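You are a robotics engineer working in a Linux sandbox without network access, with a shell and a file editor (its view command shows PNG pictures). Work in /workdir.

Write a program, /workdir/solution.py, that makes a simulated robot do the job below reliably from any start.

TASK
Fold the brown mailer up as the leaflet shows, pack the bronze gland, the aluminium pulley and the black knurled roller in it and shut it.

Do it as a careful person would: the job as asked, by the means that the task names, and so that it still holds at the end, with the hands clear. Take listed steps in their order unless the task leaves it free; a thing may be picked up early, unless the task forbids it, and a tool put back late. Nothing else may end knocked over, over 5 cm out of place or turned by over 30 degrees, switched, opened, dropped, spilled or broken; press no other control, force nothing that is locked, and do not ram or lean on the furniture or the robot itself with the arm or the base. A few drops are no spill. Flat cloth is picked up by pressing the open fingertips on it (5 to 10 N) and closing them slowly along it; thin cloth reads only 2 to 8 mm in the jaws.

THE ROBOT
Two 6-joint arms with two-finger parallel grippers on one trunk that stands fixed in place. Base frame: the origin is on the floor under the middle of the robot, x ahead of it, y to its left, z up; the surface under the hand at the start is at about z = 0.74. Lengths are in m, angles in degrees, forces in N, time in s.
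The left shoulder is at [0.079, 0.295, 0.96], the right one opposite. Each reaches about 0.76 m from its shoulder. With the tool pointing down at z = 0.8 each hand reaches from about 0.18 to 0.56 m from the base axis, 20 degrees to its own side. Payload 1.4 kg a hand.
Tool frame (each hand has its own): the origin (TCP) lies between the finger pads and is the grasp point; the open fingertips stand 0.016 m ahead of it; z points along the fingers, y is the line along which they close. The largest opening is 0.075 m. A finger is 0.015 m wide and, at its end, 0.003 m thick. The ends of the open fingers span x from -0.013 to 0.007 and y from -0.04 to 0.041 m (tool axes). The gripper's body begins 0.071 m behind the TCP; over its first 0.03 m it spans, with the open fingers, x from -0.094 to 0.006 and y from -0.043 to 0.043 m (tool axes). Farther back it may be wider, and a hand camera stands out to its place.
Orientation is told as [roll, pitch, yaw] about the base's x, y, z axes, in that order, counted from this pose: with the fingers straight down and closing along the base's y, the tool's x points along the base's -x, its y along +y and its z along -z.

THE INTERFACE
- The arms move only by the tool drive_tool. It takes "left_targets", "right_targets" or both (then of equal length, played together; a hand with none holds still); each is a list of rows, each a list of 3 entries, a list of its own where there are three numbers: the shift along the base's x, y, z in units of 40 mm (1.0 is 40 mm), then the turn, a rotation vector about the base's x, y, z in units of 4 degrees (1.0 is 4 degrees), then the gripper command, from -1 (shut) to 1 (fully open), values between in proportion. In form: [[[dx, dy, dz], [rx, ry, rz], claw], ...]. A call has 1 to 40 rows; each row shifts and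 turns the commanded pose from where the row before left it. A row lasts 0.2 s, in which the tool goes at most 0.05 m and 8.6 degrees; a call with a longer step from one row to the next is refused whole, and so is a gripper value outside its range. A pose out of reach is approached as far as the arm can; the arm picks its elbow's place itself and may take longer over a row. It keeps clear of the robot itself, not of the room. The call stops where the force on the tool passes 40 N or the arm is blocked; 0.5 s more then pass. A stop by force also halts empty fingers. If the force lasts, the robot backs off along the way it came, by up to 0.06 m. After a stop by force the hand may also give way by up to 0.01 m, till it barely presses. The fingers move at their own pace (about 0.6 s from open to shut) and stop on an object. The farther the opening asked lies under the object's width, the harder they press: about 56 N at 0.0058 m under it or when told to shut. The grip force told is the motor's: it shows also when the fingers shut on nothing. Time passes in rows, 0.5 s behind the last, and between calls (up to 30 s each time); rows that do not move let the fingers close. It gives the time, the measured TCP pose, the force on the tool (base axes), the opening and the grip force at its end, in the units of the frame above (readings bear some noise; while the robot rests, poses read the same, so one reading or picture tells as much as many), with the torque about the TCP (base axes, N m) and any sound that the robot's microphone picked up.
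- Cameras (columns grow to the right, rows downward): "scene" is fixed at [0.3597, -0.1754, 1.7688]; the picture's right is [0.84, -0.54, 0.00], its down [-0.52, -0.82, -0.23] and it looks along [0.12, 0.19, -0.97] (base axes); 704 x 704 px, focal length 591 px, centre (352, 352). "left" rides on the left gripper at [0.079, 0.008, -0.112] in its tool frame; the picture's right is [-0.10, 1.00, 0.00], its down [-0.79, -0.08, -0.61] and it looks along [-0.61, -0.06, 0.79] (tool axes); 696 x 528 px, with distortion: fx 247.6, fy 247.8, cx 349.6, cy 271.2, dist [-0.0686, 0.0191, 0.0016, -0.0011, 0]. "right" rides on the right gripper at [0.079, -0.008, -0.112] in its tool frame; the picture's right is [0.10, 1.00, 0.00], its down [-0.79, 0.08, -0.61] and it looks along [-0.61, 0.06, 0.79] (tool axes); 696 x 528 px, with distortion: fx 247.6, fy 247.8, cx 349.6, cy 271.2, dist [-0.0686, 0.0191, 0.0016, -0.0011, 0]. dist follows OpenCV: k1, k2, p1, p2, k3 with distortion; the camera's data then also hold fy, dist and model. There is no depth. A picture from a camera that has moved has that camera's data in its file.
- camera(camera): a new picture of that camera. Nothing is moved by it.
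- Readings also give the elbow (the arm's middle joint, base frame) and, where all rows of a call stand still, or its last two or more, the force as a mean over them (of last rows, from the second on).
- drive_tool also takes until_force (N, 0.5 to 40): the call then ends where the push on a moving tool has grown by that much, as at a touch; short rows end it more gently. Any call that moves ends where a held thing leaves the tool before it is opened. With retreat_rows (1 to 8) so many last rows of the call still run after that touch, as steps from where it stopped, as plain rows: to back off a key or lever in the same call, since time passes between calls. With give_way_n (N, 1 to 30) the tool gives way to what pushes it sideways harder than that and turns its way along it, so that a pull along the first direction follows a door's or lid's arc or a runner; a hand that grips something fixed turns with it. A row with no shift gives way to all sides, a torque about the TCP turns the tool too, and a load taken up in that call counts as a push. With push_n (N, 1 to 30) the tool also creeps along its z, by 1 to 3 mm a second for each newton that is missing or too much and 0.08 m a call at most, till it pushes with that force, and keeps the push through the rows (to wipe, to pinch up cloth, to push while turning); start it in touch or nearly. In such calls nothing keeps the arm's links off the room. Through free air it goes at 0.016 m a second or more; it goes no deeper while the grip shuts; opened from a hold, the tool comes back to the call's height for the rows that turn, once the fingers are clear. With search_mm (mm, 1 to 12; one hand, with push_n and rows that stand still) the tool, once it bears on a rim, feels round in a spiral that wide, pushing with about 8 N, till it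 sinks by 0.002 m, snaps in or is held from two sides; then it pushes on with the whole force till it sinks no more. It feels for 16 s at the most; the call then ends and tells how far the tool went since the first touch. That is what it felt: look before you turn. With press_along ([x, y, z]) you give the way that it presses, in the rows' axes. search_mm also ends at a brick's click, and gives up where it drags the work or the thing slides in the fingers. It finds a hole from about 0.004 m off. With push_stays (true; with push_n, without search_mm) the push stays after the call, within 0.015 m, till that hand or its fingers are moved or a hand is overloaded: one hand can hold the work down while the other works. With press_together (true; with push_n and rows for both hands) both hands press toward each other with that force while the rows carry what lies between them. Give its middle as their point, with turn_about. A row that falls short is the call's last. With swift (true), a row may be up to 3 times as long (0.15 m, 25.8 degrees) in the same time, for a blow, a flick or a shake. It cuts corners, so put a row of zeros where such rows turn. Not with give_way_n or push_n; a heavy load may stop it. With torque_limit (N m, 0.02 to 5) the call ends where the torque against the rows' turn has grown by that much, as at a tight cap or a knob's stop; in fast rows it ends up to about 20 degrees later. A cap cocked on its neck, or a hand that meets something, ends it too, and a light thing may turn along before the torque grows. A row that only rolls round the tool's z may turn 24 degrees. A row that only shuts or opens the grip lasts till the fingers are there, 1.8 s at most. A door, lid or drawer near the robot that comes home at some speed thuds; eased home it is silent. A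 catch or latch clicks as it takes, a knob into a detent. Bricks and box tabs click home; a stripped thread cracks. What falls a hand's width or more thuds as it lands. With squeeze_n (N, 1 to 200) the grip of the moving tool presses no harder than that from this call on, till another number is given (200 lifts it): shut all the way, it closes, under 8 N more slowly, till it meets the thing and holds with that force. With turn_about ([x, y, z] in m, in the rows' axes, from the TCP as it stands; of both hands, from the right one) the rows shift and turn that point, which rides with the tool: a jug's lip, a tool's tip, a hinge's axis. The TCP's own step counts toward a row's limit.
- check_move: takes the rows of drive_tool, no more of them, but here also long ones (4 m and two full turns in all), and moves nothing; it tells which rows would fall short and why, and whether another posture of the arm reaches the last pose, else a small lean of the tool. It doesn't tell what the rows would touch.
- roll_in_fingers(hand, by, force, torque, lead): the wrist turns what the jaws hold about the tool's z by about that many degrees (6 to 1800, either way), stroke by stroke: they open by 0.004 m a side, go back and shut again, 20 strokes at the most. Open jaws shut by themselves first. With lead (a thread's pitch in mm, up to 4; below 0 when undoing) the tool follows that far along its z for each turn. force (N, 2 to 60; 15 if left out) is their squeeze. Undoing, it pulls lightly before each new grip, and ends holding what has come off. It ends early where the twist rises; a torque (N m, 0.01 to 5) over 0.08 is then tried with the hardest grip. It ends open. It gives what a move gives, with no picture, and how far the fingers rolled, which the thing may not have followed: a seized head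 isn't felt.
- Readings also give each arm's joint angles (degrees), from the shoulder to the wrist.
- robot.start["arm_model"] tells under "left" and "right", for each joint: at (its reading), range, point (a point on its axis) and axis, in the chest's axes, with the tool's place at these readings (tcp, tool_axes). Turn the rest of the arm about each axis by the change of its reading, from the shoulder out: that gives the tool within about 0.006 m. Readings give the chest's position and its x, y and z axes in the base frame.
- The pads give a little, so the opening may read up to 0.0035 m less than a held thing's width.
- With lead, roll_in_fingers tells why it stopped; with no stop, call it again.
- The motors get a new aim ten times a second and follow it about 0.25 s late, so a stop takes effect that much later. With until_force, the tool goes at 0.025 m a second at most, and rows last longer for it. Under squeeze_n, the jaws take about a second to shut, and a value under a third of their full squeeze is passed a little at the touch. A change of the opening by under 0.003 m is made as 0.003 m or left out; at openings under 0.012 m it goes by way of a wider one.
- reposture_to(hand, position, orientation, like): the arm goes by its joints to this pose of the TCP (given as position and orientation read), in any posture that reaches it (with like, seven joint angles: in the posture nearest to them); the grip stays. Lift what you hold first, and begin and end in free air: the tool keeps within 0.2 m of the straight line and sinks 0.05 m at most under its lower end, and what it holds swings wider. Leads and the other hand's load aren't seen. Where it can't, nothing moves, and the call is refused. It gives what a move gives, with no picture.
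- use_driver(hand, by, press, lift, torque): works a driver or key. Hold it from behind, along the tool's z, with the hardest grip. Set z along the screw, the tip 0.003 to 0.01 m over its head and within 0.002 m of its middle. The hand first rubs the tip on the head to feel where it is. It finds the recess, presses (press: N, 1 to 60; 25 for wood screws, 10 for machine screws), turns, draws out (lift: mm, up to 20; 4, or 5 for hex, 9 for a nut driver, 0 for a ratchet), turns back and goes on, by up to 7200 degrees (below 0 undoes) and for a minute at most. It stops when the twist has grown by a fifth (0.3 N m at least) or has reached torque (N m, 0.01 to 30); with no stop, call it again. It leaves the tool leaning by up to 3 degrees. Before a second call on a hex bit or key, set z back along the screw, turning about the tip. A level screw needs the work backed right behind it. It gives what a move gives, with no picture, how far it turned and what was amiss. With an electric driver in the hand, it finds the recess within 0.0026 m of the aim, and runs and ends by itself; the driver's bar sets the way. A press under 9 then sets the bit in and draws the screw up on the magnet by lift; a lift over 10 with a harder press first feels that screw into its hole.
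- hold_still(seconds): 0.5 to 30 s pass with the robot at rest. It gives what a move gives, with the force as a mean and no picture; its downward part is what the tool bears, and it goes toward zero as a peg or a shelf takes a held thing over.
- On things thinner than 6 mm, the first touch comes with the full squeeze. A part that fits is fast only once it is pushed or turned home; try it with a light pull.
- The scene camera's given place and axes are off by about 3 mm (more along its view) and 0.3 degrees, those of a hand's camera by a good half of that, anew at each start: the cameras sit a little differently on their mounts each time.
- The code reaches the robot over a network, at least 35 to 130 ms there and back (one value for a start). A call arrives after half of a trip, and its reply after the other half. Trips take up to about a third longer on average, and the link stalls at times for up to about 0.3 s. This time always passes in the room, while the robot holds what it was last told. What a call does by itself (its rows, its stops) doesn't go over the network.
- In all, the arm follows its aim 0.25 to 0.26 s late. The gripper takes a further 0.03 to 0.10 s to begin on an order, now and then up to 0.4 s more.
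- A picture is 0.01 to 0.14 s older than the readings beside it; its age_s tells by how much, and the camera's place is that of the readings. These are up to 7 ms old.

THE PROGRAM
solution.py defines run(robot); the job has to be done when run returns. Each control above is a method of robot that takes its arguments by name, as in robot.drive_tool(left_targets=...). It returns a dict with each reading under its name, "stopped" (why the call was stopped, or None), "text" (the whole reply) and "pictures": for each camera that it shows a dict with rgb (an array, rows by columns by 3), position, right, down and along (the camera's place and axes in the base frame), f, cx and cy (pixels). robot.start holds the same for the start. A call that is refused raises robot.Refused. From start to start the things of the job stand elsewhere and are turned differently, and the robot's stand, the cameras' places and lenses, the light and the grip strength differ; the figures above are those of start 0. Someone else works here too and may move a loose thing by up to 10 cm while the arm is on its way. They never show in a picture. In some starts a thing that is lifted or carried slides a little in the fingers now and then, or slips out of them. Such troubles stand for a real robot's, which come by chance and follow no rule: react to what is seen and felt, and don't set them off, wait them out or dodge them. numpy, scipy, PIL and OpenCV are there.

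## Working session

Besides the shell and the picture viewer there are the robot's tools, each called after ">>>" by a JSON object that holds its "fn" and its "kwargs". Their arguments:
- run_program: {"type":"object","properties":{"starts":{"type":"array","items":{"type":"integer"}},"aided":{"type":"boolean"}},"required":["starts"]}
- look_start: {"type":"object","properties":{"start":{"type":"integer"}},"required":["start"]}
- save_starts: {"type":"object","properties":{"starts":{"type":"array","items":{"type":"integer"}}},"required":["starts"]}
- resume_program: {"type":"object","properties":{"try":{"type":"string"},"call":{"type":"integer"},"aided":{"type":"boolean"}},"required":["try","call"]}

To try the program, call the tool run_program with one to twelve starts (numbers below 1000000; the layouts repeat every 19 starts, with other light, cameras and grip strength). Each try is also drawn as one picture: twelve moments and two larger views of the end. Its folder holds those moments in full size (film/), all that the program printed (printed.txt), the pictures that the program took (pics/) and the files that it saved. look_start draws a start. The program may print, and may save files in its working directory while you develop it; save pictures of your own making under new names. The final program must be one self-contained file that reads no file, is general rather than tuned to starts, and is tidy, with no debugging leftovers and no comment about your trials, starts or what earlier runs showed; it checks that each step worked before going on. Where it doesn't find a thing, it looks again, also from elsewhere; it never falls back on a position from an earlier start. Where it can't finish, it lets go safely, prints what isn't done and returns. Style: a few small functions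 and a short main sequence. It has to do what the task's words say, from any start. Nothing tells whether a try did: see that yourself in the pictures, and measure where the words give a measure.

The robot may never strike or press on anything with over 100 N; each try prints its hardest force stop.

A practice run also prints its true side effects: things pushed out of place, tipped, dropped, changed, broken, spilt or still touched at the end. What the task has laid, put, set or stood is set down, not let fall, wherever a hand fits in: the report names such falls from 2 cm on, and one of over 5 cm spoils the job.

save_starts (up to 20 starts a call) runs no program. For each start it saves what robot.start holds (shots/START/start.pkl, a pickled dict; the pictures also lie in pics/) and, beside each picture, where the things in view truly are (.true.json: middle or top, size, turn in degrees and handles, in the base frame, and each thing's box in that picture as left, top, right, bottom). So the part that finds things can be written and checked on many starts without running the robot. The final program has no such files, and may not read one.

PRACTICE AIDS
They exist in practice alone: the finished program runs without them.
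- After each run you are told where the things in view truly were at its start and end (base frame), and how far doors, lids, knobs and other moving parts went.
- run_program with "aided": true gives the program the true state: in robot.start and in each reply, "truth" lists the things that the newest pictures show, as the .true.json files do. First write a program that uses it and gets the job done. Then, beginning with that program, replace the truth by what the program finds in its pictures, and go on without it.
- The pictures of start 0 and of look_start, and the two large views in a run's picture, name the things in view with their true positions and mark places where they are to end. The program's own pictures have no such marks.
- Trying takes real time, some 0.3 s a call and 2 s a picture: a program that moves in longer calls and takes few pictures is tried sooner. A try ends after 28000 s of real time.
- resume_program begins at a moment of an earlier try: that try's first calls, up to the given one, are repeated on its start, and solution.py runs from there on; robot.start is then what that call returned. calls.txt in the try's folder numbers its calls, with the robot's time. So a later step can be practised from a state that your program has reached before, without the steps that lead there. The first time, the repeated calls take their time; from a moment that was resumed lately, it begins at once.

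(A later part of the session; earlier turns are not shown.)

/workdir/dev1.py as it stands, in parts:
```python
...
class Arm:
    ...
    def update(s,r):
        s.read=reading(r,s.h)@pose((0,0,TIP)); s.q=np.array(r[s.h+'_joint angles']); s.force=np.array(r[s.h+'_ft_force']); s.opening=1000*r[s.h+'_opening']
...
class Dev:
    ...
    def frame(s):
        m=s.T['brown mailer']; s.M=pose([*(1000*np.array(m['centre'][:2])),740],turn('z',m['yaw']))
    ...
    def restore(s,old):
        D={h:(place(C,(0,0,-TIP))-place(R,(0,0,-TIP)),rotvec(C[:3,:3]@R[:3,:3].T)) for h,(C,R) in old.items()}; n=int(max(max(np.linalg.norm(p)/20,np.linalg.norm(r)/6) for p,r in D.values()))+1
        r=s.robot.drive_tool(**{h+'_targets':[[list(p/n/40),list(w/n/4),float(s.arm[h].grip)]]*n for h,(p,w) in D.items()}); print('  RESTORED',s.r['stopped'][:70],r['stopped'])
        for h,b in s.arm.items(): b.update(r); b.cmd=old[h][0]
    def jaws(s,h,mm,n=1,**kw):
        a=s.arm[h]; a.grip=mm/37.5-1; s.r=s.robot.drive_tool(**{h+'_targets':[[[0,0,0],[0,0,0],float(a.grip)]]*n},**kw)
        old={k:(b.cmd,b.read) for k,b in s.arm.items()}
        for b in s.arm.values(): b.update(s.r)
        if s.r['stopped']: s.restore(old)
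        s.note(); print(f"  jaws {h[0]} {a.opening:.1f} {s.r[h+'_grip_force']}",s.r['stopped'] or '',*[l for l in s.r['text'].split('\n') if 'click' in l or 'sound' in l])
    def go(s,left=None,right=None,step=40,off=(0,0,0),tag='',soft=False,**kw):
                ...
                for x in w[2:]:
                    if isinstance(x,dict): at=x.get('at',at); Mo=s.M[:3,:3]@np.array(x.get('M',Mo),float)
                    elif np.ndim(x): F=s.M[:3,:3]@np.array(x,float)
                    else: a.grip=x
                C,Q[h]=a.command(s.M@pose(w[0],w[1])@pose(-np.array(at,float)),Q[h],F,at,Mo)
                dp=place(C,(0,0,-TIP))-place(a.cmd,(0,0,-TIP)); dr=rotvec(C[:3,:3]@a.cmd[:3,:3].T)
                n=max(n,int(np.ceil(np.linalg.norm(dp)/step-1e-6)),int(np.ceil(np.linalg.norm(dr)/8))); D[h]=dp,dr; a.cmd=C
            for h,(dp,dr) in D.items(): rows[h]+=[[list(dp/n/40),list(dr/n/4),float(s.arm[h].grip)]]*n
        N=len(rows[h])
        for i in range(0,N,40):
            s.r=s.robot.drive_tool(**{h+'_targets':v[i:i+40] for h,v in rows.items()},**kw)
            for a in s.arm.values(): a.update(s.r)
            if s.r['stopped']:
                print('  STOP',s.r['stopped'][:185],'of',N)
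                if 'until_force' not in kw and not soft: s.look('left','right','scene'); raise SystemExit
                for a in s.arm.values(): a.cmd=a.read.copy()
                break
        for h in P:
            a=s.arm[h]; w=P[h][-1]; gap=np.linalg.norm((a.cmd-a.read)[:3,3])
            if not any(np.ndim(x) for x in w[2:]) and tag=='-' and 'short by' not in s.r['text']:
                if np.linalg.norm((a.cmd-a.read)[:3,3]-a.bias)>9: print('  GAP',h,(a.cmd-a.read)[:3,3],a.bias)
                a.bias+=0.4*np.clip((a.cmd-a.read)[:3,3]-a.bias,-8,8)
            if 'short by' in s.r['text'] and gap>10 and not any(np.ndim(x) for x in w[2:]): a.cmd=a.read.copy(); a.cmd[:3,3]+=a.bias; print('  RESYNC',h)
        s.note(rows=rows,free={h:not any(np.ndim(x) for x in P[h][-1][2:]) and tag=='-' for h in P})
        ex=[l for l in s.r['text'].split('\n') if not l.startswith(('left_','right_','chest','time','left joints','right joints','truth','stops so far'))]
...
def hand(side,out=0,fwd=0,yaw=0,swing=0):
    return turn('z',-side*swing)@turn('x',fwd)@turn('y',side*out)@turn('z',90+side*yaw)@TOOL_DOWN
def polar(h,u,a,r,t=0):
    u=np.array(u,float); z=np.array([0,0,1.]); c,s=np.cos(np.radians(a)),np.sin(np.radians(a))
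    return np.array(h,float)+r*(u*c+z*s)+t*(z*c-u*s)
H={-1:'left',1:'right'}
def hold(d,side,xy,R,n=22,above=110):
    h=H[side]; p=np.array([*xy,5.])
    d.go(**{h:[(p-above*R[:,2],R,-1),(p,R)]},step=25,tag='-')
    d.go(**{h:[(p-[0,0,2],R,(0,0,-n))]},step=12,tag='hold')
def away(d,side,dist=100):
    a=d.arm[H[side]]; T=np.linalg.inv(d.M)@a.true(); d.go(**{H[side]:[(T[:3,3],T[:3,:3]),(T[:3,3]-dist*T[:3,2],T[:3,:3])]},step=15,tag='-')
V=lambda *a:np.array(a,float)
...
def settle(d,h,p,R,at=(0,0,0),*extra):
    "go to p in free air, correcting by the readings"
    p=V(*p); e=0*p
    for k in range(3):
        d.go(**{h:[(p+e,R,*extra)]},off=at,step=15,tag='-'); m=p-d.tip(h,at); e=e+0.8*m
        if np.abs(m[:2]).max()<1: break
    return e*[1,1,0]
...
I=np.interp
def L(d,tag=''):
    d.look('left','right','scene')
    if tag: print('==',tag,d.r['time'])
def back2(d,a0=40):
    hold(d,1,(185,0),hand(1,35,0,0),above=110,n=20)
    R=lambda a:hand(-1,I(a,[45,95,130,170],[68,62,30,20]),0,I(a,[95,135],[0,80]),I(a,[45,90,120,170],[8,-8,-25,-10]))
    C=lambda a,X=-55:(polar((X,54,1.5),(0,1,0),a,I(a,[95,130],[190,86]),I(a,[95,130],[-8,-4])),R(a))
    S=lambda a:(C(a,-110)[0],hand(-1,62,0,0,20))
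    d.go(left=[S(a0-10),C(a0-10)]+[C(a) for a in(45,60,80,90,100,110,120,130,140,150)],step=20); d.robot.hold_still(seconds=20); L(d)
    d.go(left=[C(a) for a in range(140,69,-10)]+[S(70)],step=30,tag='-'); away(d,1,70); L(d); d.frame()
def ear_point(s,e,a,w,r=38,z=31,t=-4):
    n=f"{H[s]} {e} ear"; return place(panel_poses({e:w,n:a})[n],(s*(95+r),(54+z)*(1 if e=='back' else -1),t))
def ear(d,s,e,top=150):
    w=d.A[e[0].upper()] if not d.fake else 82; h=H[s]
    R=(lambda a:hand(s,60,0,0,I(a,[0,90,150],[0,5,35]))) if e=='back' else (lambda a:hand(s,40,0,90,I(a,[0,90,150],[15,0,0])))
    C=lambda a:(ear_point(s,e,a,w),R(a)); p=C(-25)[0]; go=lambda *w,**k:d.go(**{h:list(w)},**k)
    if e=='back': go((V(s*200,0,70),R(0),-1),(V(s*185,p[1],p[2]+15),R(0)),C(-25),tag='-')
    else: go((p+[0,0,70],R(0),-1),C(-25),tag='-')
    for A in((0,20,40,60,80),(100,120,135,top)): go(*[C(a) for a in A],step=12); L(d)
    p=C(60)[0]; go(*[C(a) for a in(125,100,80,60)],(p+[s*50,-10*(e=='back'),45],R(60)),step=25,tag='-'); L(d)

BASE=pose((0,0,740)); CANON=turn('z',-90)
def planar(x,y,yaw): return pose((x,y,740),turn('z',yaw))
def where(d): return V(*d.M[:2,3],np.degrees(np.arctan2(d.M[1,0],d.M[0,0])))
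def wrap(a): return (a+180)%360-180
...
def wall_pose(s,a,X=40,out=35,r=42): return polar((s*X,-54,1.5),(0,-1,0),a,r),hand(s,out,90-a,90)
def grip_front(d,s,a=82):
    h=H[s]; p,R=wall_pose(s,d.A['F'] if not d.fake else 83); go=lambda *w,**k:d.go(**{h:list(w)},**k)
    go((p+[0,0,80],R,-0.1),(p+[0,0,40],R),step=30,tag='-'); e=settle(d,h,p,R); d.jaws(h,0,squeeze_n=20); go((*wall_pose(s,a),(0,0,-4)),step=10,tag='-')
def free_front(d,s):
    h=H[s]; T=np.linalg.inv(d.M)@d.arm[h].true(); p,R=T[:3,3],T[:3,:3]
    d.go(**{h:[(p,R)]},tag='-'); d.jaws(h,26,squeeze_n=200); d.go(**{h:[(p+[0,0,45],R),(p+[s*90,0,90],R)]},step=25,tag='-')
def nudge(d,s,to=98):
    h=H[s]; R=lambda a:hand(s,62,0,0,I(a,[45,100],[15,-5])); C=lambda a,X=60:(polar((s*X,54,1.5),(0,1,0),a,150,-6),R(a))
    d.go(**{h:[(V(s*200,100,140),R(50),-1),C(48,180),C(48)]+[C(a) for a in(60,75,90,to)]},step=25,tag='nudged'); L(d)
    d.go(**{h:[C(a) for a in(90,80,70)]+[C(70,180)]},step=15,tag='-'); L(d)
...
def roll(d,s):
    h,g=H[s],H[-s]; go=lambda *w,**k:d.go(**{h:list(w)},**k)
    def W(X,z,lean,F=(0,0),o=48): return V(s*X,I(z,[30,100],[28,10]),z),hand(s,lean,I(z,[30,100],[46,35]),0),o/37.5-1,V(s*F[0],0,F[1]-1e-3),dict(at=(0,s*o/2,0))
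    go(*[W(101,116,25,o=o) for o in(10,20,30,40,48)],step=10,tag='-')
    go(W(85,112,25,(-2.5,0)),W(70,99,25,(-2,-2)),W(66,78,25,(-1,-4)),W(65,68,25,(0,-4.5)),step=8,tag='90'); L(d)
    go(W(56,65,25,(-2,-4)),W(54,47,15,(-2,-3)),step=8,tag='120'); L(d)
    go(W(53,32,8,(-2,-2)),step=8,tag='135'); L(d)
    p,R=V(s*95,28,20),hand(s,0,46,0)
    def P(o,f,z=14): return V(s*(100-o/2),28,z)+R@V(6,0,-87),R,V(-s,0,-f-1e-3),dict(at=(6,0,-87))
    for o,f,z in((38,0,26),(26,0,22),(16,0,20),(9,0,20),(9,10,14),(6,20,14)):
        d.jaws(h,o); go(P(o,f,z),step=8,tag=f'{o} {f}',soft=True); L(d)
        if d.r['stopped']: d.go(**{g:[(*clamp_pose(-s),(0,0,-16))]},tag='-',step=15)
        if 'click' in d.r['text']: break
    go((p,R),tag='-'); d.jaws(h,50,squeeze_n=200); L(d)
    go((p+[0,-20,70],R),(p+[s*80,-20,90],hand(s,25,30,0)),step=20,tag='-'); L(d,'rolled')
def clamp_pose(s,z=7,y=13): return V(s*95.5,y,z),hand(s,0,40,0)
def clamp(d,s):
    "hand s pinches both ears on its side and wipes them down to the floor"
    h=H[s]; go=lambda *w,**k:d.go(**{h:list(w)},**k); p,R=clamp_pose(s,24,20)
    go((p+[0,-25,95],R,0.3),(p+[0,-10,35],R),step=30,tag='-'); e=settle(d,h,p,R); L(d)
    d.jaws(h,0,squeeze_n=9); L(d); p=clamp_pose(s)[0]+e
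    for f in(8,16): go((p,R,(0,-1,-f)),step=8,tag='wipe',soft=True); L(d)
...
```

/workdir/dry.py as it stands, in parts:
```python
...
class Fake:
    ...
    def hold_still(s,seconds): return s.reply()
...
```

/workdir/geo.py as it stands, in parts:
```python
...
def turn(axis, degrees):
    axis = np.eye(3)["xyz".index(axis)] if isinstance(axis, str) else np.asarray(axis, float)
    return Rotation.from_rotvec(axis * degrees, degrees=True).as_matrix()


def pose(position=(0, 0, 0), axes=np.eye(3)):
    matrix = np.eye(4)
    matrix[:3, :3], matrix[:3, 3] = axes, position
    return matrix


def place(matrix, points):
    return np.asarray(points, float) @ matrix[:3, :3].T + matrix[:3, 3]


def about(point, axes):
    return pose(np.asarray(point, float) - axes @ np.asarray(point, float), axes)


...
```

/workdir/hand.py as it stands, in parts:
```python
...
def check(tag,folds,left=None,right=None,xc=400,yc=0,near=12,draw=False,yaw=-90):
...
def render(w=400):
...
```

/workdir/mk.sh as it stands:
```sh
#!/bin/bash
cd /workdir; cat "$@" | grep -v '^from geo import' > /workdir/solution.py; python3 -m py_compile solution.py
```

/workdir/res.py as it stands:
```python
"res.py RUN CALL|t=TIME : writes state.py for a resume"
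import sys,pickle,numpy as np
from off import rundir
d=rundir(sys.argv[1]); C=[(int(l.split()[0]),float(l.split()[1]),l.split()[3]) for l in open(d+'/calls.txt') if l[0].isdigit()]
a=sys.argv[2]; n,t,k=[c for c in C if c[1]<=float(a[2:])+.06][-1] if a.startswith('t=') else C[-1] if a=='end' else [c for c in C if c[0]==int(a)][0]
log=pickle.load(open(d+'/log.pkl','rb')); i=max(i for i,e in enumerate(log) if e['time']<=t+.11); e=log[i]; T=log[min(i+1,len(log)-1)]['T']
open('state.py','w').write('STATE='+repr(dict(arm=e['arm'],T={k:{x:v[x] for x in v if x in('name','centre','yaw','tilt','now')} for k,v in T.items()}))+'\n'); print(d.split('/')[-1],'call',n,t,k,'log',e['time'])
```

```bash
cd /workdir; python3 - <<'E'
s=open('dev1.py').read()
a=s.index("def ear(d,s,e"); b=s.index("BASE=pose")
s=s[:a]+'''def back_ear(d,s):
    w=d.A['B'] if not d.fake else 75; h=H[s]; go=lambda *w,**k:d.go(**{h:list(w)},**k)
    R=lambda a:hand(s,I(a,[120,170],[60,52]),0,0,I(a,[0,90,140,175],[0,5,30,55]))
    C=lambda a:(ear_point(s,'back',a,I(a,[30,90,140],[w,80,62]),r=I(a,[120,170],[38,36]),z=I(a,[90,150],[31,24])),R(a)); p=C(-25)[0]
    go((V(s*200,0,90),R(0),-1),(V(s*185,p[1],p[2]+15),R(0)),C(-25),tag='-')
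    go(*[C(a) for a in(0,20,40,60,80,100,120,135,150,165,180)],step=12); L(d); d.robot.hold_still(seconds=6)
    p=C(80)[0]; go(*[C(a) for a in(160,140,120,100,80)],(p+[s*50,-10,60],R(80)),step=25,tag='-'); L(d,'back ear')
def front_ear(d,s,w=84,o=55):
    h=H[s]; go=lambda *w,**k:d.go(**{h:list(w)},**k); at=(0,-s*(o/2+1),0)
    R=lambda a:hand(s,40,0,90,I(a,[0,90],[15,0])); C=lambda a:(ear_point(s,'front',a,w),R(a)); p=C(-25)[0]
    go((V(s*190,-40,130),R(0),o/37.5-1),(p+[0,0,70],R(0)),C(-25),off=at,tag='-')
    go(*[C(a) for a in(0,20,40,60,80,100,120,135)],off=at,step=12); L(d)
    go(pinch_pose(s,w),step=8,tag='-'); d.jaws(h,0,squeeze_n=20); go((*pinch_pose(s,w),(0,0,-5)),step=8,tag='pinched',soft=True); L(d,'front ear')
def pinch_pose(s,a): return polar((s*64,-54,1.5),(0,-1,0),a,33,1),hand(s,40,90-a,90)

'''+s[b:]
s+='''
def lift_lid(d,s=1):
    "hand s grips the front wall and tips the box so that the other finger gets under the flap"
    h,g=H[s],H[-s]; p,Q=wall_pose(s,86); T=pose((0,0,4))@about((0,-54,0),turn('x',13))
    R=lambda a:hand(-s,60,0,0,I(a,[0,60,100],[22,5,-5])); C=lambda a,X=62:(polar((-s*X,54,1.5),(0,1,0),a,186,-8),R(a))
    d.go(**{h:[(p,Q),(place(T,p),T[:3,:3]@Q)],g:[(V(-s*200,100,110),R(0),-1),(V(-s*130,235,60),R(0))]},step=30,tag='lifted'); L(d)
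    d.go(**{g:[C(5,120),C(5),C(10)]},step=20,tag='under'); L(d)
    d.go(**{h:[(p,Q)]},step=10,tag='-'); L(d); free_front(d,s,(0,30,25))
    hold(d,s,(s*55,-10),hand(s,30,8,90),above=75,n=15); L(d); d.frame(); assert d.A['B']>6
    d.go(**{g:[C(a) for a in(20,30,45,60,75,90)]},step=20); L(d)
    d.go(**{g:[C(a) for a in(75,60,45,33)]+[C(33,130)]},step=25,tag='-'); away(d,s,110); L(d,'back1'); d.frame(); assert d.A['B']>25
def chain(d,s,held,n=16):
    h,g=H[s],H[-s]; p,Q=held; T=pose((0,0,10))@about((-s*98,0,0),turn('y',-6*s))
    R=lambda a:hand(s,I(a,[20,50,90],[58,50,25]),I(a,[20,60,90],[0,20,30]),0)
    C=lambda a:(polar((s*98.3,-5,1.5),(s,0,0),a,118,I(a,[20,50],[-9,-3])),R(a))
    d.go(**{g:[(p,Q),(place(T,p),T[:3,:3]@Q)],h:[(V(s*220,-20,150),R(0),-1),(V(s*262,-5,70),R(0))]},step=20,tag='lifted',soft=True)
    d.go(**{h:[(V(s*255,-5,12),R(0)),(V(s*220,-5,12),R(0))]},step=15,tag='under'); L(d)
    d.go(**{g:[(p,Q),(p,Q,(0,0,-n))],h:[C(17),C(22)]},step=10,tag='set',soft=True); L(d); d.frame(); assert d.A[h[0]+'ow']>8
    d.go(**{h:[C(a) for a in(35,50,65,80,90)]},step=15,tag='up'); L(d,'up')
    roll(d,s)
def wall_grip(s): return V(s*95,26,14),hand(s,0,46,0)
def leave(d,s):
    h=H[s]; p,R=wall_grip(s); d.go(**{h:[(p+[0,0,4],R)]},tag='-'); d.jaws(h,50,squeeze_n=200); L(d)
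    d.go(**{h:[(p+[0,-20,75],R),(p+[s*80,-20,100],hand(s,25,30,0))]},step=20,tag='-'); L(d,'left')
'''
s=s.replace("def free_front(d,s):","def free_front(d,s,to=None,o=26):").replace("d.jaws(h,26,squeeze_n=200); d.go(**{h:[(p+[0,0,45],R),(p+[s*90,0,90],R)]}","d.jaws(h,o,squeeze_n=200); d.go(**{h:[(p+[0,0,50],R),(p+[0,0,50]+(to or [s*90,0,40]),R)]}")
a=s.index("    for o,f,z in((38,0,26)"); b=s.index("def clamp_pose")
s=s[:a]+'''    for o,f,z in((34,0,26),(20,0,22),(9,0,20),(9,10,14),(6,20,14)):
        d.jaws(h,o); go(P(o,f,z),step=8,tag=f'{o} {f}',soft=True); L(d)
'''+s[b:]
# soft stops: put both commands back
s=s.replace("""                for a in s.arm.values(): a.cmd=a.read.copy()
                break""","""                if 'held thing' in s.r['stopped']: s.restore({k:(a.cmd,a.read if k in P else was[k]) for k,a in s.arm.items()})
                else:
                    for a in s.arm.values(): a.cmd=a.read.copy()
                break""").replace("        N=len(rows[h])\n","        N=len(rows[h]); was={k:a.read for k,a in s.arm.items()}\n")
open('dev1.py','w').write(s)
E
cat > e.py <<'E'
def run(robot):
    d=Dev(robot,10)
    if d.fake: d.T['brown mailer'].update(centre=[.365,.033,.741],yaw=-91); d.frame(); d.go(left=[(V(-200,0,150),hand(-1,30,0,40))],right=[(V(40,-60,130),hand(1,10,0,90))])
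    L(d); d.frame(); grip_front(d,1,86); lift_lid(d); back2(d)
    d.go(right=[(V(120,-60,170),hand(1,35,0,90))],left=[(V(-220,0,150),hand(-1,50,0,0))],tag='-')
    grip_front(d,1,84); back_ear(d,-1); d.frame(); front_ear(d,-1); free_front(d,1); d.frame(); back_ear(d,1); d.frame(); front_ear(d,1); free_front(d,-1,o=45); L(d,'ears'); d.frame()
    d.go(right=[(*pinch_pose(1,90),(0,0,-5))],tag='-'); nudge(d,-1); d.frame(); clamp(d,-1); free_front(d,1,o=45); L(d,'clamped'); d.frame()
    chain(d,1,clamp_pose(-1)); L(d,'first')
E
python3 res.py 047 t=122.4; ./mk.sh geo.py fit0.py cal.py dev1.py state.py e.py; python3 dry.py 10
```

```text
047_start10 call 82 122.4 drive_tool log 122.4
dry ok 77 calls 162 scall 6 e.py:[4, -19]  r keepout=8@15/15 j4
call 41 e.py:[6, -148, -150]  r keepout=-6@16/16 j4
call 42 e.py:[6, -147, -150]  r keepout=2@1/15 j4
call 56 e.py:[7, -28, -31]  l keepout=-13@6/6 cam
call 60 e.py:[8, -9]  l keepout=-9@1/17 cam
call 62 e.py:[8, -7]  l keepout=-6@11/11 cam
```

```bash
cd /workdir; cat >> dev1.py <<'E'
def haul(d,s,goal):
    h=H[s]; p,R=wall_pose(s,84); now=where(d); e=V(*goal)-now; e[2]=wrap(e[2]); T=np.linalg.inv(d.M)@planar(*(now+e)); p,R=place(T,p),T[:3,:3]@R
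    d.go(**{h:[(p,R),(p,R),(p,R,(0,0,-5))]},step=12,tag='hauled')
    if d.fake: d.T['brown mailer'].update(centre=[goal[0]/1000,goal[1]/1000,.741],yaw=goal[2])
    L(d); d.frame(); print('at',where(d))
E
sed -i 's/grip_front(d,1,84); back_ear/grip_front(d,1,84); haul(d,1,(392,0,-90)); back_ear/' e.py; ./mk.sh geo.py fit0.py cal.py dev1.py state.py e.py; python3 dry.py 10
```

```text
dry ok 78 calls 165 scall 6 e.py:[4, -24]  r keepout=8@15/15 j4
```

>>> {"fn": "resume_program", "kwargs": {"try": "047_start10", "call": 82, "aided": true}}

```text
start 10: the program crashed; ended at 147 s after 29 calls; force stops 0; side effects: parts mailer is still touched; picture: runs/058_start10/film.png
truly, at the start (base frame, m): brown mailer middle [0.371, 0.037, 0.741], turned -101.0 degrees; bronze gland middle [0.336, 0.265, 0.748], turned -47.0 degrees; brown mailer inside top [0.375, 0.036, 0.743], turned -101.0 degrees; aluminium pulley middle [0.535, 0.243, 0.748], turned -148.0 degrees; black knurled roller middle [0.556, -0.235, 0.748], turned 101.0 degrees; brown mailer right outer wall middle [0.346, -0.092, 0.741], turned to -0.0 degrees (shut 90.0, open 0.0); brown mailer left front ear middle [0.31, 0.17, 0.741], turned to -0.0 degrees (shut 90.0, open 0.0); brown mailer right wall top middle [0.339, -0.128, 0.741], turned to 0.0 degrees (shut 90.0, open 0.0); brown mailer left outer wall middle [0.397, 0.166, 0.741], turned to -0.0 degrees (shut 90.0, open 0.0); brown mailer left wall top middle [0.404, 0.201, 0.741], turned to 0.0 degrees (shut 90.0, open 0.0); brown mailer right front ear middle [0.265, -0.064, 0.741], turned to -0.0 degrees (shut 90.0, open 0.0); brown mailer right inner wall middle [0.333, -0.163, 0.741], turned to 0.0 degrees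 (shut 90.0, open 0.0); brown mailer left inner wall middle [0.41, 0.236, 0.741], turned to 0.0 degrees (shut 90.0, open 0.0); brown mailer right back ear middle [0.433, -0.096, 0.741], turned to 0.0 degrees (shut 90.0, open 0.0); brown mailer left back ear middle [0.478, 0.137, 0.741], turned to 0.0 degrees (shut 90.0, open 0.0); brown mailer front wall middle [0.286, 0.053, 0.741], turned to 0.0 degrees (shut 90.0, open 0.0)
truly, at the end (base frame, m): brown mailer middle [0.363, 0.036, 0.741], turned -91.0 degrees; brown mailer inside top [0.367, 0.036, 0.743], turned -91.0 degrees; aluminium pulley middle [0.453, 0.438, 0.748], turned -122.0 degrees; black knurled roller middle [0.386, -0.437, 0.748], turned 72.0 degrees; brown mailer right outer wall middle [0.361, -0.095, 0.742], turned to 0.2 degrees (shut 90.0, open 0.0); brown mailer right front ear middle [0.303, -0.082, 0.773], turned to -0.9 degrees (shut 90.0, open 0.0); brown mailer left lid wing middle [0.536, 0.146, 0.742], turned to 0.3 degrees (shut 90.0, open 0.0); brown mailer tuck flap middle [0.617, 0.033, 0.742], turned to 0.0 degrees (shut 90.0, open 0.0); brown mailer front wall middle [0.305, 0.037, 0.774], turned to 83.2 degrees (shut 90.0, open 0.0); brown mailer lid middle [0.535, 0.034, 0.742], turned to 0.1 degrees (shut 90.0, open 0.0); brown mailer right wall top middle [0.361, -0.131, 0.742], turned to -0.0 degrees (shut 90.0, open 0.0); brown mailer right back ear middle [0.447, -0.083, 0.742], turned to 0.2 degrees (shut 90.0, open 0.0); brown mailer back wall middle [0.45, 0.035, 0.741], turned to -0.0 degrees (shut 90.0, open 0.0); brown mailer right inner wall middle [0.36, -0.167, 0.742], turned to -0.0 degrees (shut 90.0, open 0.0); brown mailer left back ear middle [0.45,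 0.154, 0.742], turned to 0.3 degrees (shut 90.0, open 0.0); brown mailer right lid wing middle [0.534, -0.077, 0.742], turned to 0.1 degrees (shut 90.0, open 0.0)
truly, parts that move: brown mailer right outer wall turns from 90 (shut) to 0 (open) degrees: -0 at the start, -0 to 0.2 on the way, 0.2 at the end; brown mailer left front ear turns from 90 (shut) to 0 (open) degrees: -0 at the start, -10 to -0 on the way, -0.9 at the end; brown mailer right wall top turns from 90 (shut) to 0 (open) degrees: 0 at the start, 0 to 0 on the way, -0 at the end; brown mailer left outer wall turns from 90 (shut) to 0 (open) degrees: -0 at the start, -0 to 0.4 on the way, 0.3 at the end; brown mailer left wall top turns from 90 (shut) to 0 (open) degrees: 0 at the start, 0 to 0 on the way, 0 at the end; brown mailer right front ear turns from 90 (shut) to 0 (open) degrees: -0 at the start, -10 to 0.1 on the way, -0.9 at the end; brown mailer right inner wall turns from 90 (shut) to 0 (open) degrees: 0 at the start, 0 to 0 on the way, -0 at the end; brown mailer left inner wall turns from 90 (shut) to 0 (open) degrees: 0 at the start, 0 to 0 on the way, 0 at the end
  LOOK [0. 0.] -91.0 tilt 0 F=83
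  jaws r 2.7 21.8 
lifted l [-131.6  235.6   63.9] F[ 0.7 -4.7 -0.2] o0 r [ 40.5 -67.2  41.4] F[0.4 1.4 0.4] o3
  LOOK [ 0. -4.] -91.0 tilt 0 F=74
under l [-63.4 236.1  20. ] F[ 0.3 -1.6  0.2] o0
  LOOK [ 0. -4.] -91.0 tilt 0 F=74
  LOOK [-2. -3.] -91.0 tilt 0 F=85
  jaws r 25.8 0.1 
hold r [ 58.  -12.2   5.3] F[ 1.7 -0.1 19.2] o0
  LOOK [-3. -2.] -91.0 tilt 0 F=83
Traceback (most recent call last):
  File "solution.py", line 513, in run
    L(d); d.frame(); grip_front(d,1,86); lift_lid(d); back2(d)
                                         ~~~~~~~~^^^
  File "solution.py", line 488, in lift_lid
    hold(d,s,(s*55,-10),hand(s,30,8,90),above=75,n=15); L(d); d.frame(); assert d.A['B']>6
                                                                                ^^^^^^^^^^
AssertionError
```

```bash
cd /workdir; sed -i 's/L(d); d.frame(); grip_front(d,1,86); lift_lid(d); back2(d)/L(d); d.frame()/' e.py; python3 res.py 047 t=196.8; ./mk.sh geo.py fit0.py cal.py dev1.py state.py e.py; python3 dry.py 10
```

```text
047_start10 call 121 196.8 drive_tool log 196.8
dry ok 58 calls 117 s
```

>>> {"fn": "resume_program", "kwargs": {"try": "047_start10", "call": 121, "aided": true}}

```text
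start 10: the program ran to its end; ended at 355 s after 149 calls; force stops 0; side effects: parts mailer is still touched; parts mailer left front ear is still touched; parts mailer right side is still touched; parts mailer right inner is still touched; picture: runs/059_start10/film.png
truly, at the start (base frame, m): brown mailer middle [0.371, 0.037, 0.741], turned -101.0 degrees; bronze gland middle [0.336, 0.265, 0.748], turned -47.0 degrees; brown mailer inside top [0.375, 0.036, 0.743], turned -101.0 degrees; aluminium pulley middle [0.535, 0.243, 0.748], turned -148.0 degrees; black knurled roller middle [0.556, -0.235, 0.748], turned 101.0 degrees; brown mailer right outer wall middle [0.346, -0.092, 0.741], turned to -0.0 degrees (shut 90.0, open 0.0); brown mailer left front ear middle [0.31, 0.17, 0.741], turned to -0.0 degrees (shut 90.0, open 0.0); brown mailer right wall top middle [0.339, -0.128, 0.741], turned to 0.0 degrees (shut 90.0, open 0.0); brown mailer left outer wall middle [0.397, 0.166, 0.741], turned to -0.0 degrees (shut 90.0, open 0.0); brown mailer left wall top middle [0.404, 0.201, 0.741], turned to 0.0 degrees (shut 90.0, open 0.0); brown mailer right front ear middle [0.265, -0.064, 0.741], turned to -0.0 degrees (shut 90.0, open 0.0); brown mailer right inner wall middle [0.333, -0.163, 0.741], turned to 0.0 degrees (shut 90.0, open 0.0); brown mailer left inner wall middle [0.41, 0.236, 0.741], turned to 0.0 degrees (shut 90.0, open 0.0); brown mailer right back ear middle [0.433, -0.096, 0.741], turned to 0.0 degrees (shut 90.0, open 0.0); brown mailer left back ear middle [0.478, 0.137, 0.741], turned to 0.0 degrees (shut 90.0, open 0.0); brown mailer front wall middle [0.286, 0.053, 0.741], turned to 0.0 degrees (shut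 90.0, open 0.0)
truly, at the end (base frame, m): brown mailer middle [0.362, 0.008, 0.741], turned -88.0 degrees; bronze gland middle [0.351, 0.442, 0.748], turned -15.0 degrees; brown mailer inside top [0.366, 0.008, 0.743], turned -88.0 degrees; aluminium pulley middle [0.453, 0.438, 0.748], turned -122.0 degrees; black knurled roller middle [0.386, -0.437, 0.748], turned 72.0 degrees; brown mailer right inner wall middle [0.365, -0.075, 0.782], turned to 116.0 degrees (shut 90.0, open 0.0); brown mailer right outer wall middle [0.365, -0.09, 0.775], turned to 89.7 degrees (shut 90.0, open 0.0); brown mailer right wall top middle [0.365, -0.088, 0.81], turned to 45.3 degrees (shut 90.0, open 0.0); brown mailer right back ear middle [0.415, -0.086, 0.781], turned to 89.6 degrees (shut 90.0, open 0.0); brown mailer left front ear middle [0.33, 0.1, 0.773], turned to 95.6 degrees (shut 90.0, open 0.0); brown mailer left outer wall middle [0.359, 0.139, 0.742], turned to 0.6 degrees (shut 90.0, open 0.0); brown mailer right front ear middle [0.336, -0.087, 0.773], turned to 92.3 degrees (shut 90.0, open 0.0); brown mailer left back ear middle [0.417, 0.124, 0.776], turned to 35.7 degrees (shut 90.0, open 0.0); brown mailer left wall top middle [0.358, 0.176, 0.742], turned to 0.5 degrees (shut 90.0, open 0.0); brown mailer right lid wing middle [0.469, -0.097, 0.85], turned to 29.4 degrees (shut 90.0, open 0.0); brown mailer back wall middle [0.433, 0.01, 0.77], turned to 59.3 degrees (shut 90.0, open 0.0)
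truly, parts that move: brown mailer right outer wall turns from 90 (shut) to 0 (open) degrees: -0 at the start, -0 to 90.7 on the way, 89.7 at the end; brown mailer left front ear turns from 90 (shut) to 0 (open) degrees: -0 at the start, -0.9 to 172 on the way, 95.6 at the end; brown mailer right wall top turns from 90 (shut) to 0 (open) degrees: 0 at the start, -0.3 to 45.3 on the way, 45.3 at the end; brown mailer left outer wall turns from 90 (shut) to 0 (open) degrees: -0 at the start, -0 to 1.7 on the way, 0.6 at the end; brown mailer left wall top turns from 90 (shut) to 0 (open) degrees: 0 at the start, 0 to 0.5 on the way, 0.5 at the end; brown mailer right front ear turns from 90 (shut) to 0 (open) degrees: -0 at the start, -0.9 to 172 on the way, 92.3 at the end; brown mailer right inner wall turns from 90 (shut) to 0 (open) degrees: 0 at the start, 0 to 116.2 on the way, 116 at the end; brown mailer left inner wall turns from 90 (shut) to 0 (open) degrees: 0 at the start, 0 to 0.4 on the way, 0.4 at the end
 B=94 F=90 lbe=36 llw=-1 Lid=2 rbe=36 rfe=172 rlw=29
  LOOK [-2. -4.] -92.0 tilt 0 B=79 F=90 lbe=36 lfe=104 llw=-1 Lid=1 rbe=36 rfe=172 rlw=29
  LOOK [0. 0.] -92.0 tilt 0 B=79 F=90 lbe=36 lfe=104 llw=-1 rbe=36 rfe=172
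  jaws l 0.3 2.4 
  LOOK [ 0. -1.] -91.0 tilt 0 B=79 F=90 lbe=36 lfe=91 llw=-1 rbe=36 rfe=172
wipe l [-96.   14.4   8.7] F[-3.7  2.2 12.4] o1
  LOOK [ 0. -1.] -92.0 tilt 0 B=79 F=90 lbe=36 lfe=88 rbe=36 rfe=172
wipe l [-97.8  11.2   6.2] F[-2.1  3.5 19.1] o1
  LOOK [ 0. -1.] -92.0 tilt 0 B=79 F=90 lbe=36 lfe=88 rbe=36 rfe=172
  jaws r 45.4 0.1 
  LOOK [ 0. -2.] -92.0 tilt 0 B=79 F=90 lbe=36 lfe=88 llw=-1 rfe=104 rlw=29
== clamped 315.1
lifted l [-98.   14.   14.2] F[1.3 0.9 0.3] o1 r [259.6  -5.7  73.9] F[-0.9  0.1  0.9] o0
under r [221.3  -5.9   9.8] F[ 0.8 -0.1 -0.5] o0
  LOOK [-11.  -3.] -92.0 tilt 3 B=78 F=88 lbe=36 lfe=99 llw=-1 low=2
set l [-103.5   10.4    6.1] F[-3.2  0.7 20.5] o1 r [214.9  -3.7  33.4] F[ 1.7  0.9 -0.9] o0
  LOOK [-11.  -2.] -91.0 tilt 0 B=77 F=91 lbe=36 lfe=94 llw=-1 riw=6 row=10 rwt=7
up r [107.4  -4.4 115.2] F[ 0.3 -0.4 -0.2] o0
  LOOK [0. 0.] -91.0 tilt 0 B=50 F=91 lbe=36 lfe=94 rbe=82 rfe=103 riw=8 row=79 rwt=11
== up 328.5
90 r [87.3 19.3 58.1] F[-0.6  0.3  5. ] o48
  LOOK [0. 0.] -91.0 tilt 0 F=91 lbe=36 lfe=94 rbe=87 rfe=103 riw=72 rlw=29 row=86 rwt=44
120 r [75.4 23.8 46.2] F[ 2.8 -2.7  7.2] o48
  LOOK [0. 0.] -91.0 tilt 0 B=53 F=91 lbe=36 lfe=94 rbe=92 rfe=104 riw=91 row=91 rwt=33
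135 r [72.8 35.7 42. ] F[ 3.8 -4.2  8.5] o48
  LOOK [-1.  3.] -89.0 tilt 0 B=53 F=91 lbe=36 lfe=95 rbe=89 rfe=102 riw=103 row=88 rwt=28
  jaws r 37.4 32.8 
34 0 r [78.3 40.  41.2] F[ 7.6 -3.6  8.1] o37
  LOOK [-2.  4.] -89.0 tilt 0 B=54 F=91 lbe=36 lfe=95 rbe=89 rfe=99 riw=111 rlw=29 row=89 rwt=29
  jaws r 32.6 49.2 
20 0 r [81.  40.2 40.7] F[ 5.2 -4.8 12.1] o32
  LOOK [-2.  4.] -89.0 tilt 0 B=55 F=91 lbe=36 lfe=95 rbe=89 rfe=96 riw=113 rlw=29 row=89 rwt=33
  jaws r 29.4 43.3 
9 0 r [84.4 41.2 40.7] F[ 4.7 -5.5 11.4] o27
  LOOK [-2.  4.] -88.0 tilt 0 B=56 F=91 lbe=36 lfe=96 rbe=89 rfe=94 riw=114 rlw=29 row=89 rwt=37
  jaws r 25.4 44.2 
9 10 r [85.1 39.4 37.9] F[ 4.4 -8.5 21.8] o24
  LOOK [-2.  4.] -88.0 tilt 0 B=58 lbe=36 lfe=96 rbe=89 rfe=93 riw=115 rlw=29 row=89 rwt=41
  jaws r 21.8 45.3 
6 20 r [87.4 35.7 32.6] F[ 3.8 -7.2 25.4] o20
  LOOK [-2.  4.] -88.0 tilt 0 B=59 lbe=36 lfe=96 rbe=90 rfe=92 riw=116 rlw=29 row=90 rwt=45
  LOOK [-2.  4.] -88.0 tilt 0 B=59 lbe=36 lfe=96 rbe=90 rfe=92 riw=116 rlw=29 row=90 rwt=45
== first 354.4
```

```bash
cd /workdir; head -38 runs/059*/printed.txt | cut -c1-200
```

```text
  LOOK [ 0. -0.] -93.0 tilt 0 B=79 lbe=-1 Lid=1 rbe=-1
  jaws r 2.7 23.1 
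hauled r [ 72.2 -27.   40.6] F[-1.9  0.7  3.1] o3
  LOOK [26. 27.] -89.0 tilt 0 B=76 F=84 rbe=-1
at [388.   4. -89.]
 l [-76.9  74.8  25. ] F[-5.9  0.4  2.1] o0
  LOOK [11.  2.] -92.0 tilt 0 B=92 F=84 lbe=64 rbe=-1
  LOOK [  3. -10.] -88.0 tilt 0 B=79 F=86 lbe=36 llw=-1 rbe=-1
== back ear 227.5
 l [-78.  -25.9  34.2] F[-2.   0.5  1.1] o56
  LOOK [2. 4.] -90.0 tilt 0 B=78 F=86 lbe=36 lfe=129 rbe=-1
  jaws l 6.6 30.1 
pinched l [-67.4 -52.6  32.5] F[-0.7  2.   4. ] o6
  LOOK [2. 4.] -89.0 tilt 0 B=77 F=84 lbe=36 lfe=172 rbe=-1
== front ear 241.5
  jaws r 25.8 0.1 
 r [78.2 79.  26.7] F[5.5 1.  1.8] o0
  LOOK [-9.  2.] -85.0 tilt 0 B=92 F=84 lbe=36 lfe=172 rbe=64 rlw=54
  LOOK [  7. -19.] -95.0 tilt 0 B=79 F=85 lbe=36 lfe=172 rbe=36 rlw=30
== back ear 264.9
 r [ 81.8 -25.8  28.6] F[ 2.  -0.5  2.1] o55
  LOOK [-5.  8.] -91.0 tilt 0 B=75 F=85 lbe=36 lfe=172 rbe=36 rfe=136
  GAP right [-0.5  4.3  2.7] [ 0.8 -2.6 -3.4]
  jaws r 6.6 33.9 
pinched r [ 66.7 -51.7  30.9] F[0.  3.1 1.9] o7
  LOOK [-1.  4.] -94.0 tilt 0 B=74 F=84 lbe=36 lfe=172 rbe=36 rfe=172
== front ear 279.3
  jaws l 45.3 0.2 
  LOOK [-1.  3.] -93.0 tilt 0 B=74 F=84 lfe=104 rbe=36 rfe=172
== ears 283.6
nudged l [-61.   42.1 148.7] F[-0.3 -2.2  0. ] o0
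  LOOK [-2. -4.] -92.0 tilt 0 B=94 F=90 lbe=36 llw=-1 Lid=2 rbe=36 rfe=172 rlw=29
  LOOK [-2. -4.] -92.0 tilt 0 B=79 F=90 lbe=36 lfe=104 llw=-1 Lid=1 rbe=36 rfe=172 rlw=29
  LOOK [0. 0.] -92.0 tilt 0 B=79 F=90 lbe=36 lfe=104 llw=-1 rbe=36 rfe=172
  jaws l 0.3 2.4 
  LOOK [ 0. -1.] -91.0 tilt 0 B=79 F=90 lbe=36 lfe=91 llw=-1 rbe=36 rfe=172
wipe l [-96.   14.4   8.7] F[-3.7  2.2 12.4] o1
  LOOK [ 0. -1.] -92.0 tilt 0 B=79 F=90 lbe=36 lfe=88 rbe=36 rfe=172
```

```bash
cd /workdir; ls runs/059*/pics | grep -c png; grep -n "" runs/059*/calls.txt | sed -n 196,222p | tr '\n' ';' | cut -c1-900; python3 - <<'E'
import glob,cv2,numpy as np
from off import *
from geo import *
F=sorted(glob.glob('runs/059*/pics/*_left.png'),key=lambda f:int(f.split('/')[-1].split('_')[0]))
print([f.split('/')[-1][:3] for f in F])
ims=[cv2.imread('start0/pics/000_left.png')]+[cv2.imread(F[i]) for i in(13,14,16)]
ims=[np.clip((i[200:528,100:600]/255.)**0.5*255,0,255).astype(np.uint8) for i in ims]
cv2.imwrite('v/a.png',cv2.resize(np.vstack([np.hstack(ims[:2]),np.hstack(ims[2:])]),None,fx=1.5,fy=1.5,interpolation=cv2.INTER_CUBIC))
E
```

```text
90
196:196 299.8 s camera;197:197 299.9 s camera;198:198 300.1 s camera;199:199 305.7 s drive_tool;200:200 305.8 s camera;201:201 305.9 s camera;202:202 306.0 s camera;203:203 308.5 s drive_tool;204:204 308.6 s camera;205:205 308.7 s camera;206:206 308.9 s camera;207:207 310.7 s drive_tool;208:208 310.8 s camera;209:209 310.9 s camera;210:210 311.0 s camera;211:211 311.9 s drive_tool;212:212 312.9 s drive_tool;213:213 315.1 s drive_tool;214:214 315.2 s camera;215:215 315.4 s camera;216:216 315.5 s camera;217:217 319.5 s drive_tool;218:218 321.5 s drive_tool;219:219 321.6 s camera;220:220 321.7 s camera;221:221 321.9 s camera;222:222 324.7 s drive_tool;
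['148', '158', '163', '168', '173', '179', '188', '193', '198', '204', '210', '215', '219', '224', '228', '232', '236', '242', '247', '251', '255', '260', '264', '268', '273', '278', '283', '288', '293', '296']
```

View /workdir/v/a.png

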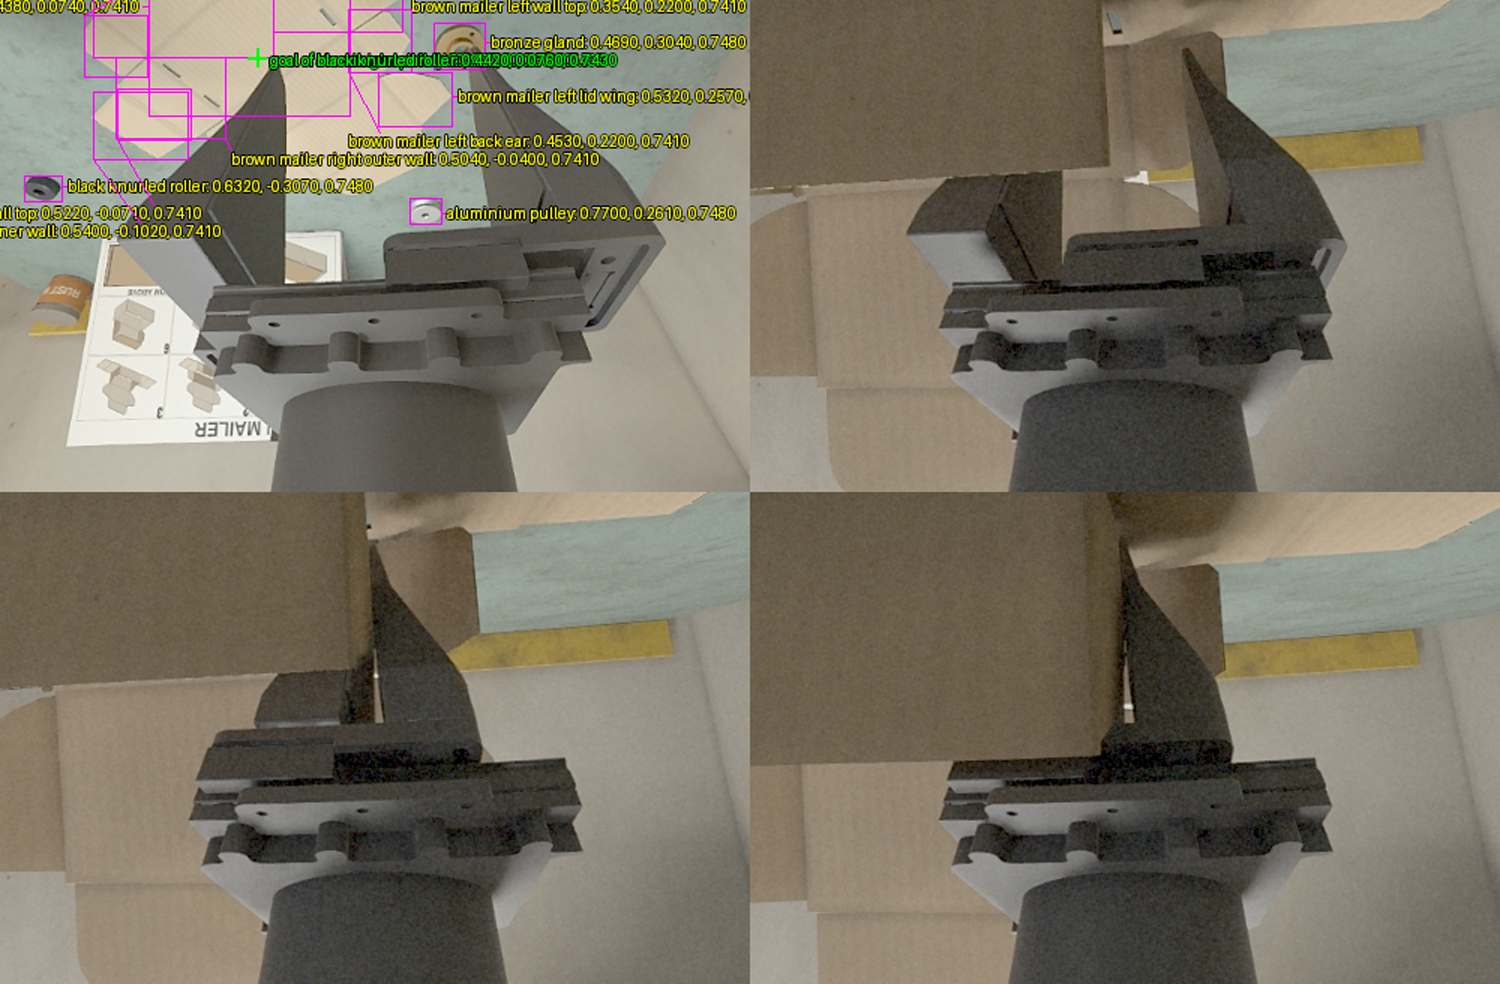

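```bash
cd /workdir
python3 - <<'E'
s=open('dev1.py').read()
s=s.replace("r=I(a,[120,170],[38,36])","r=I(a,[120,170],[41,37])")
s=s.replace("go(*[C(a) for a in(0,20,40,60,80,100,120,135,150,165,180)],step=12); L(d); d.robot","go(*[C(a) for a in(0,20,40,60,80)],step=12); L(d); go(*[C(a) for a in(100,120,135,150,165,180)],step=12); L(d); d.robot")
s=s.replace("d.jaws(h,0,squeeze_n=20); go((*pinch_pose(s,w),(0,0,-5)),step=8,tag='pinched'","d.jaws(h,0,squeeze_n=28); go((*pinch_pose(s,w),(0,0,-14)),step=10,tag='pinched'")
s=s.replace("d.jaws(h,0,squeeze_n=20); go((*wall_pose(s,a),(0,0,-4))","d.jaws(h,0,squeeze_n=30); go((*wall_pose(s,a),(0,0,-4))")
s=s.replace("[(p,R),(p,R),(p,R,(0,0,-5))],","[(p,R),(p,R),(p,R,(0,0,-14))],").replace("(p,R),(p,R),(p,R,(0,0,-5))]}","(p,R),(p,R),(p,R,(0,0,-14))]}")
a=s.index("def chain(d,s"); b=s.index("def wall_grip")
s=s[:a]+'''def chain_C(s,a,r=118): return polar((s*98.3,-5,1.5),(s,0,0),a,r,I(a,[20,50],[-9,-3])),hand(s,I(a,[20,50,90],[58,50,25]),I(a,[20,60,90],[0,20,30]),0)
def chain_lift(d,s,held,T,n=14):
    h,g=H[s],H[-s]; p,Q=held; C=lambda a:chain_C(s,a); R=C(0)[1]
    d.go(**{g:[(p,Q),(place(T,p),T[:3,:3]@Q)],h:[(V(s*220,-20,150),R,-1),(V(s*262,-5,70),R)]},step=20,tag='lifted',soft=True)
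    d.go(**{h:[(V(s*255,-5,12),R),(V(s*220,-5,12),R)]},step=15,tag='under'); L(d)
    d.go(**{g:[(p,Q),(p,Q,(0,0,-n))],h:[C(17),C(22)]},step=10,tag='set',soft=True); L(d); d.frame(); assert d.A[h[0]+'ow']>8
    d.go(**{h:[C(a) for a in(35,50,65,80,90)]},step=15,tag='up'); L(d,'up')
def chain_down(d,s): d.go(**{H[s]:[chain_C(s,a) for a in(70,50,30,18)]+[chain_C(s,18,165),(V(s*250,0,130),chain_C(s,18)[1])]},step=20,tag='-')
def rods_pose(s,z): 
    R=hand(s,67,0,90); return V(s*93,0,z)+R@V(-6,0,28),R
def rods(d,s):
    h=H[s]; go=lambda *w,**k:d.go(**{h:list(w)},**k); p,R=rods_pose(s,74); F=lambda f:(V(0,0,-f),dict(at=(6,0,-28))); P=lambda z,f:(V(s*93,0,z),R,*F(f))
    go((p+[s*30,-10,60],R,0.7),(p+[0,0,15],R),step=25,tag='-'); e=settle(d,h,p,R); L(d)
    go(P(66,.01),P(63,13),step=10,tag='rods'); L(d)
    for o,z in((48,61),(32,56)): d.jaws(h,o); go(P(z,14),step=10,tag=f'rods {o}',soft=True); L(d)
def unrods(d,s):
    p,R=rods_pose(s,60); d.go(**{H[s]:[(p,R),(p+[0,0,25],R),(p+[s*60,-10,70],R)]},step=20,tag='-')
'''+s[b:]
s=s.replace("go(P(o,f,z),step=8,tag=f'{o} {f}',soft=True); L(d)\n","go(P(o,f,z),step=8,tag=f'{o} {f}',soft=True); L(d); assert d.fake or d.A['riw']+d.A['rwt']>120\n")
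open('dev1.py','w').write(s)
E
cat > e.py <<'E'
def run(robot):
    d=Dev(robot,10)
    if d.fake: d.T['brown mailer'].update(centre=[.365,.033,.741],yaw=-91); d.frame(); d.go(left=[(V(-200,0,150),hand(-1,30,0,40))],right=[(V(40,-60,130),hand(1,10,0,90))])
    L(d); d.frame()
    d.go(right=[(V(120,-60,170),hand(1,35,0,90))],left=[(V(-220,0,150),hand(-1,50,0,0))],tag='-')
    grip_front(d,1,84); haul(d,1,(392,0,-90)); back_ear(d,-1); assert d.A['lbe']>55; d.frame(); front_ear(d,-1); free_front(d,1); d.frame(); back_ear(d,1); d.frame(); front_ear(d,1); d.robot.hold_still(seconds=5); free_front(d,1,o=45); L(d,'ears'); d.frame()
    chain_lift(d,1,pinch_pose(-1,86),pose((0,0,10))@about((0,54,0),turn('x',-12)@turn('y',-3))); chain_down(d,1); L(d); d.frame()
    nudge(d,1); free_front(d,-1,o=45); L(d,'nudged'); d.frame(); rods(d,-1); d.frame(); assert d.fake or min(d.A['F'],d.A['B'])>84
    d.go(right=[(V(260,-20,170),chain_C(1,30)[1],-1),chain_C(1,16,170)]+[chain_C(1,a) for a in(18,45,60,75,90)],step=18,tag='up'); L(d,'up')
    roll(d,1); L(d,'first')
E
./mk.sh geo.py fit0.py cal.py dev1.py state.py e.py; python3 dry.py 10; grep -n "def haul" -A3 dev1.py | cut -c1-200
cat > /tmp/c2.py <<'E'
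from hand import *
V=lambda *a:np.array(a,float)
R=hand(-1,67,0,90)
for z,o,f,b in((66,64,83,79),(56,32,90,90)):
    check(f'rods {z}',F(F=f,B=b,e=95),left=(V(-93,0,z)+R@V(-6,0,28),R,o),xc=392,draw=True,near=15)
render(500)
E
PYTHONPATH=. python3 /tmp/c2.py
```

```text
dry ok 63 calls 129 s
342:def haul(d,s,goal):
343-    h=H[s]; p,R=wall_pose(s,84); now=where(d); e=V(*goal)-now; e[2]=wrap(e[2]); T=np.linalg.inv(d.M)@planar(*(now+e)); p,R=place(T,p),T[:3,:3]@R
344-    d.go(**{h:[(p,R),(p,R),(p,R,(0,0,-14))]},step=12,tag='hauled')
345-    if d.fake: d.T['brown mailer'].update(centre=[goal[0]/1000,goal[1]/1000,.741],yaw=goal[2])Traceback (most recent call last):
  File "/tmp/c2.py", line 1, in <module>
    from hand import *
  File "/workdir/hand.py", line 1, in <module>
    from geo import *
  File "/workdir/geo.py", line 1, in <module>
    import cv2
ModuleNotFoundError: No module named 'cv2'
```

```bash
cd /workdir; cp /tmp/c2.py c2.py; python3 c2.py
```

```text
rods 66 L: lbe/f1+=-2 lfe/f1-=-2 lw/f3+=4
rods 56 L: lid/f4+=7 flap/f2+=13 li/cam=7 lbe/f1+=-4 lfe/f1-=-4 lw/f3+=3 table/cam=12
```

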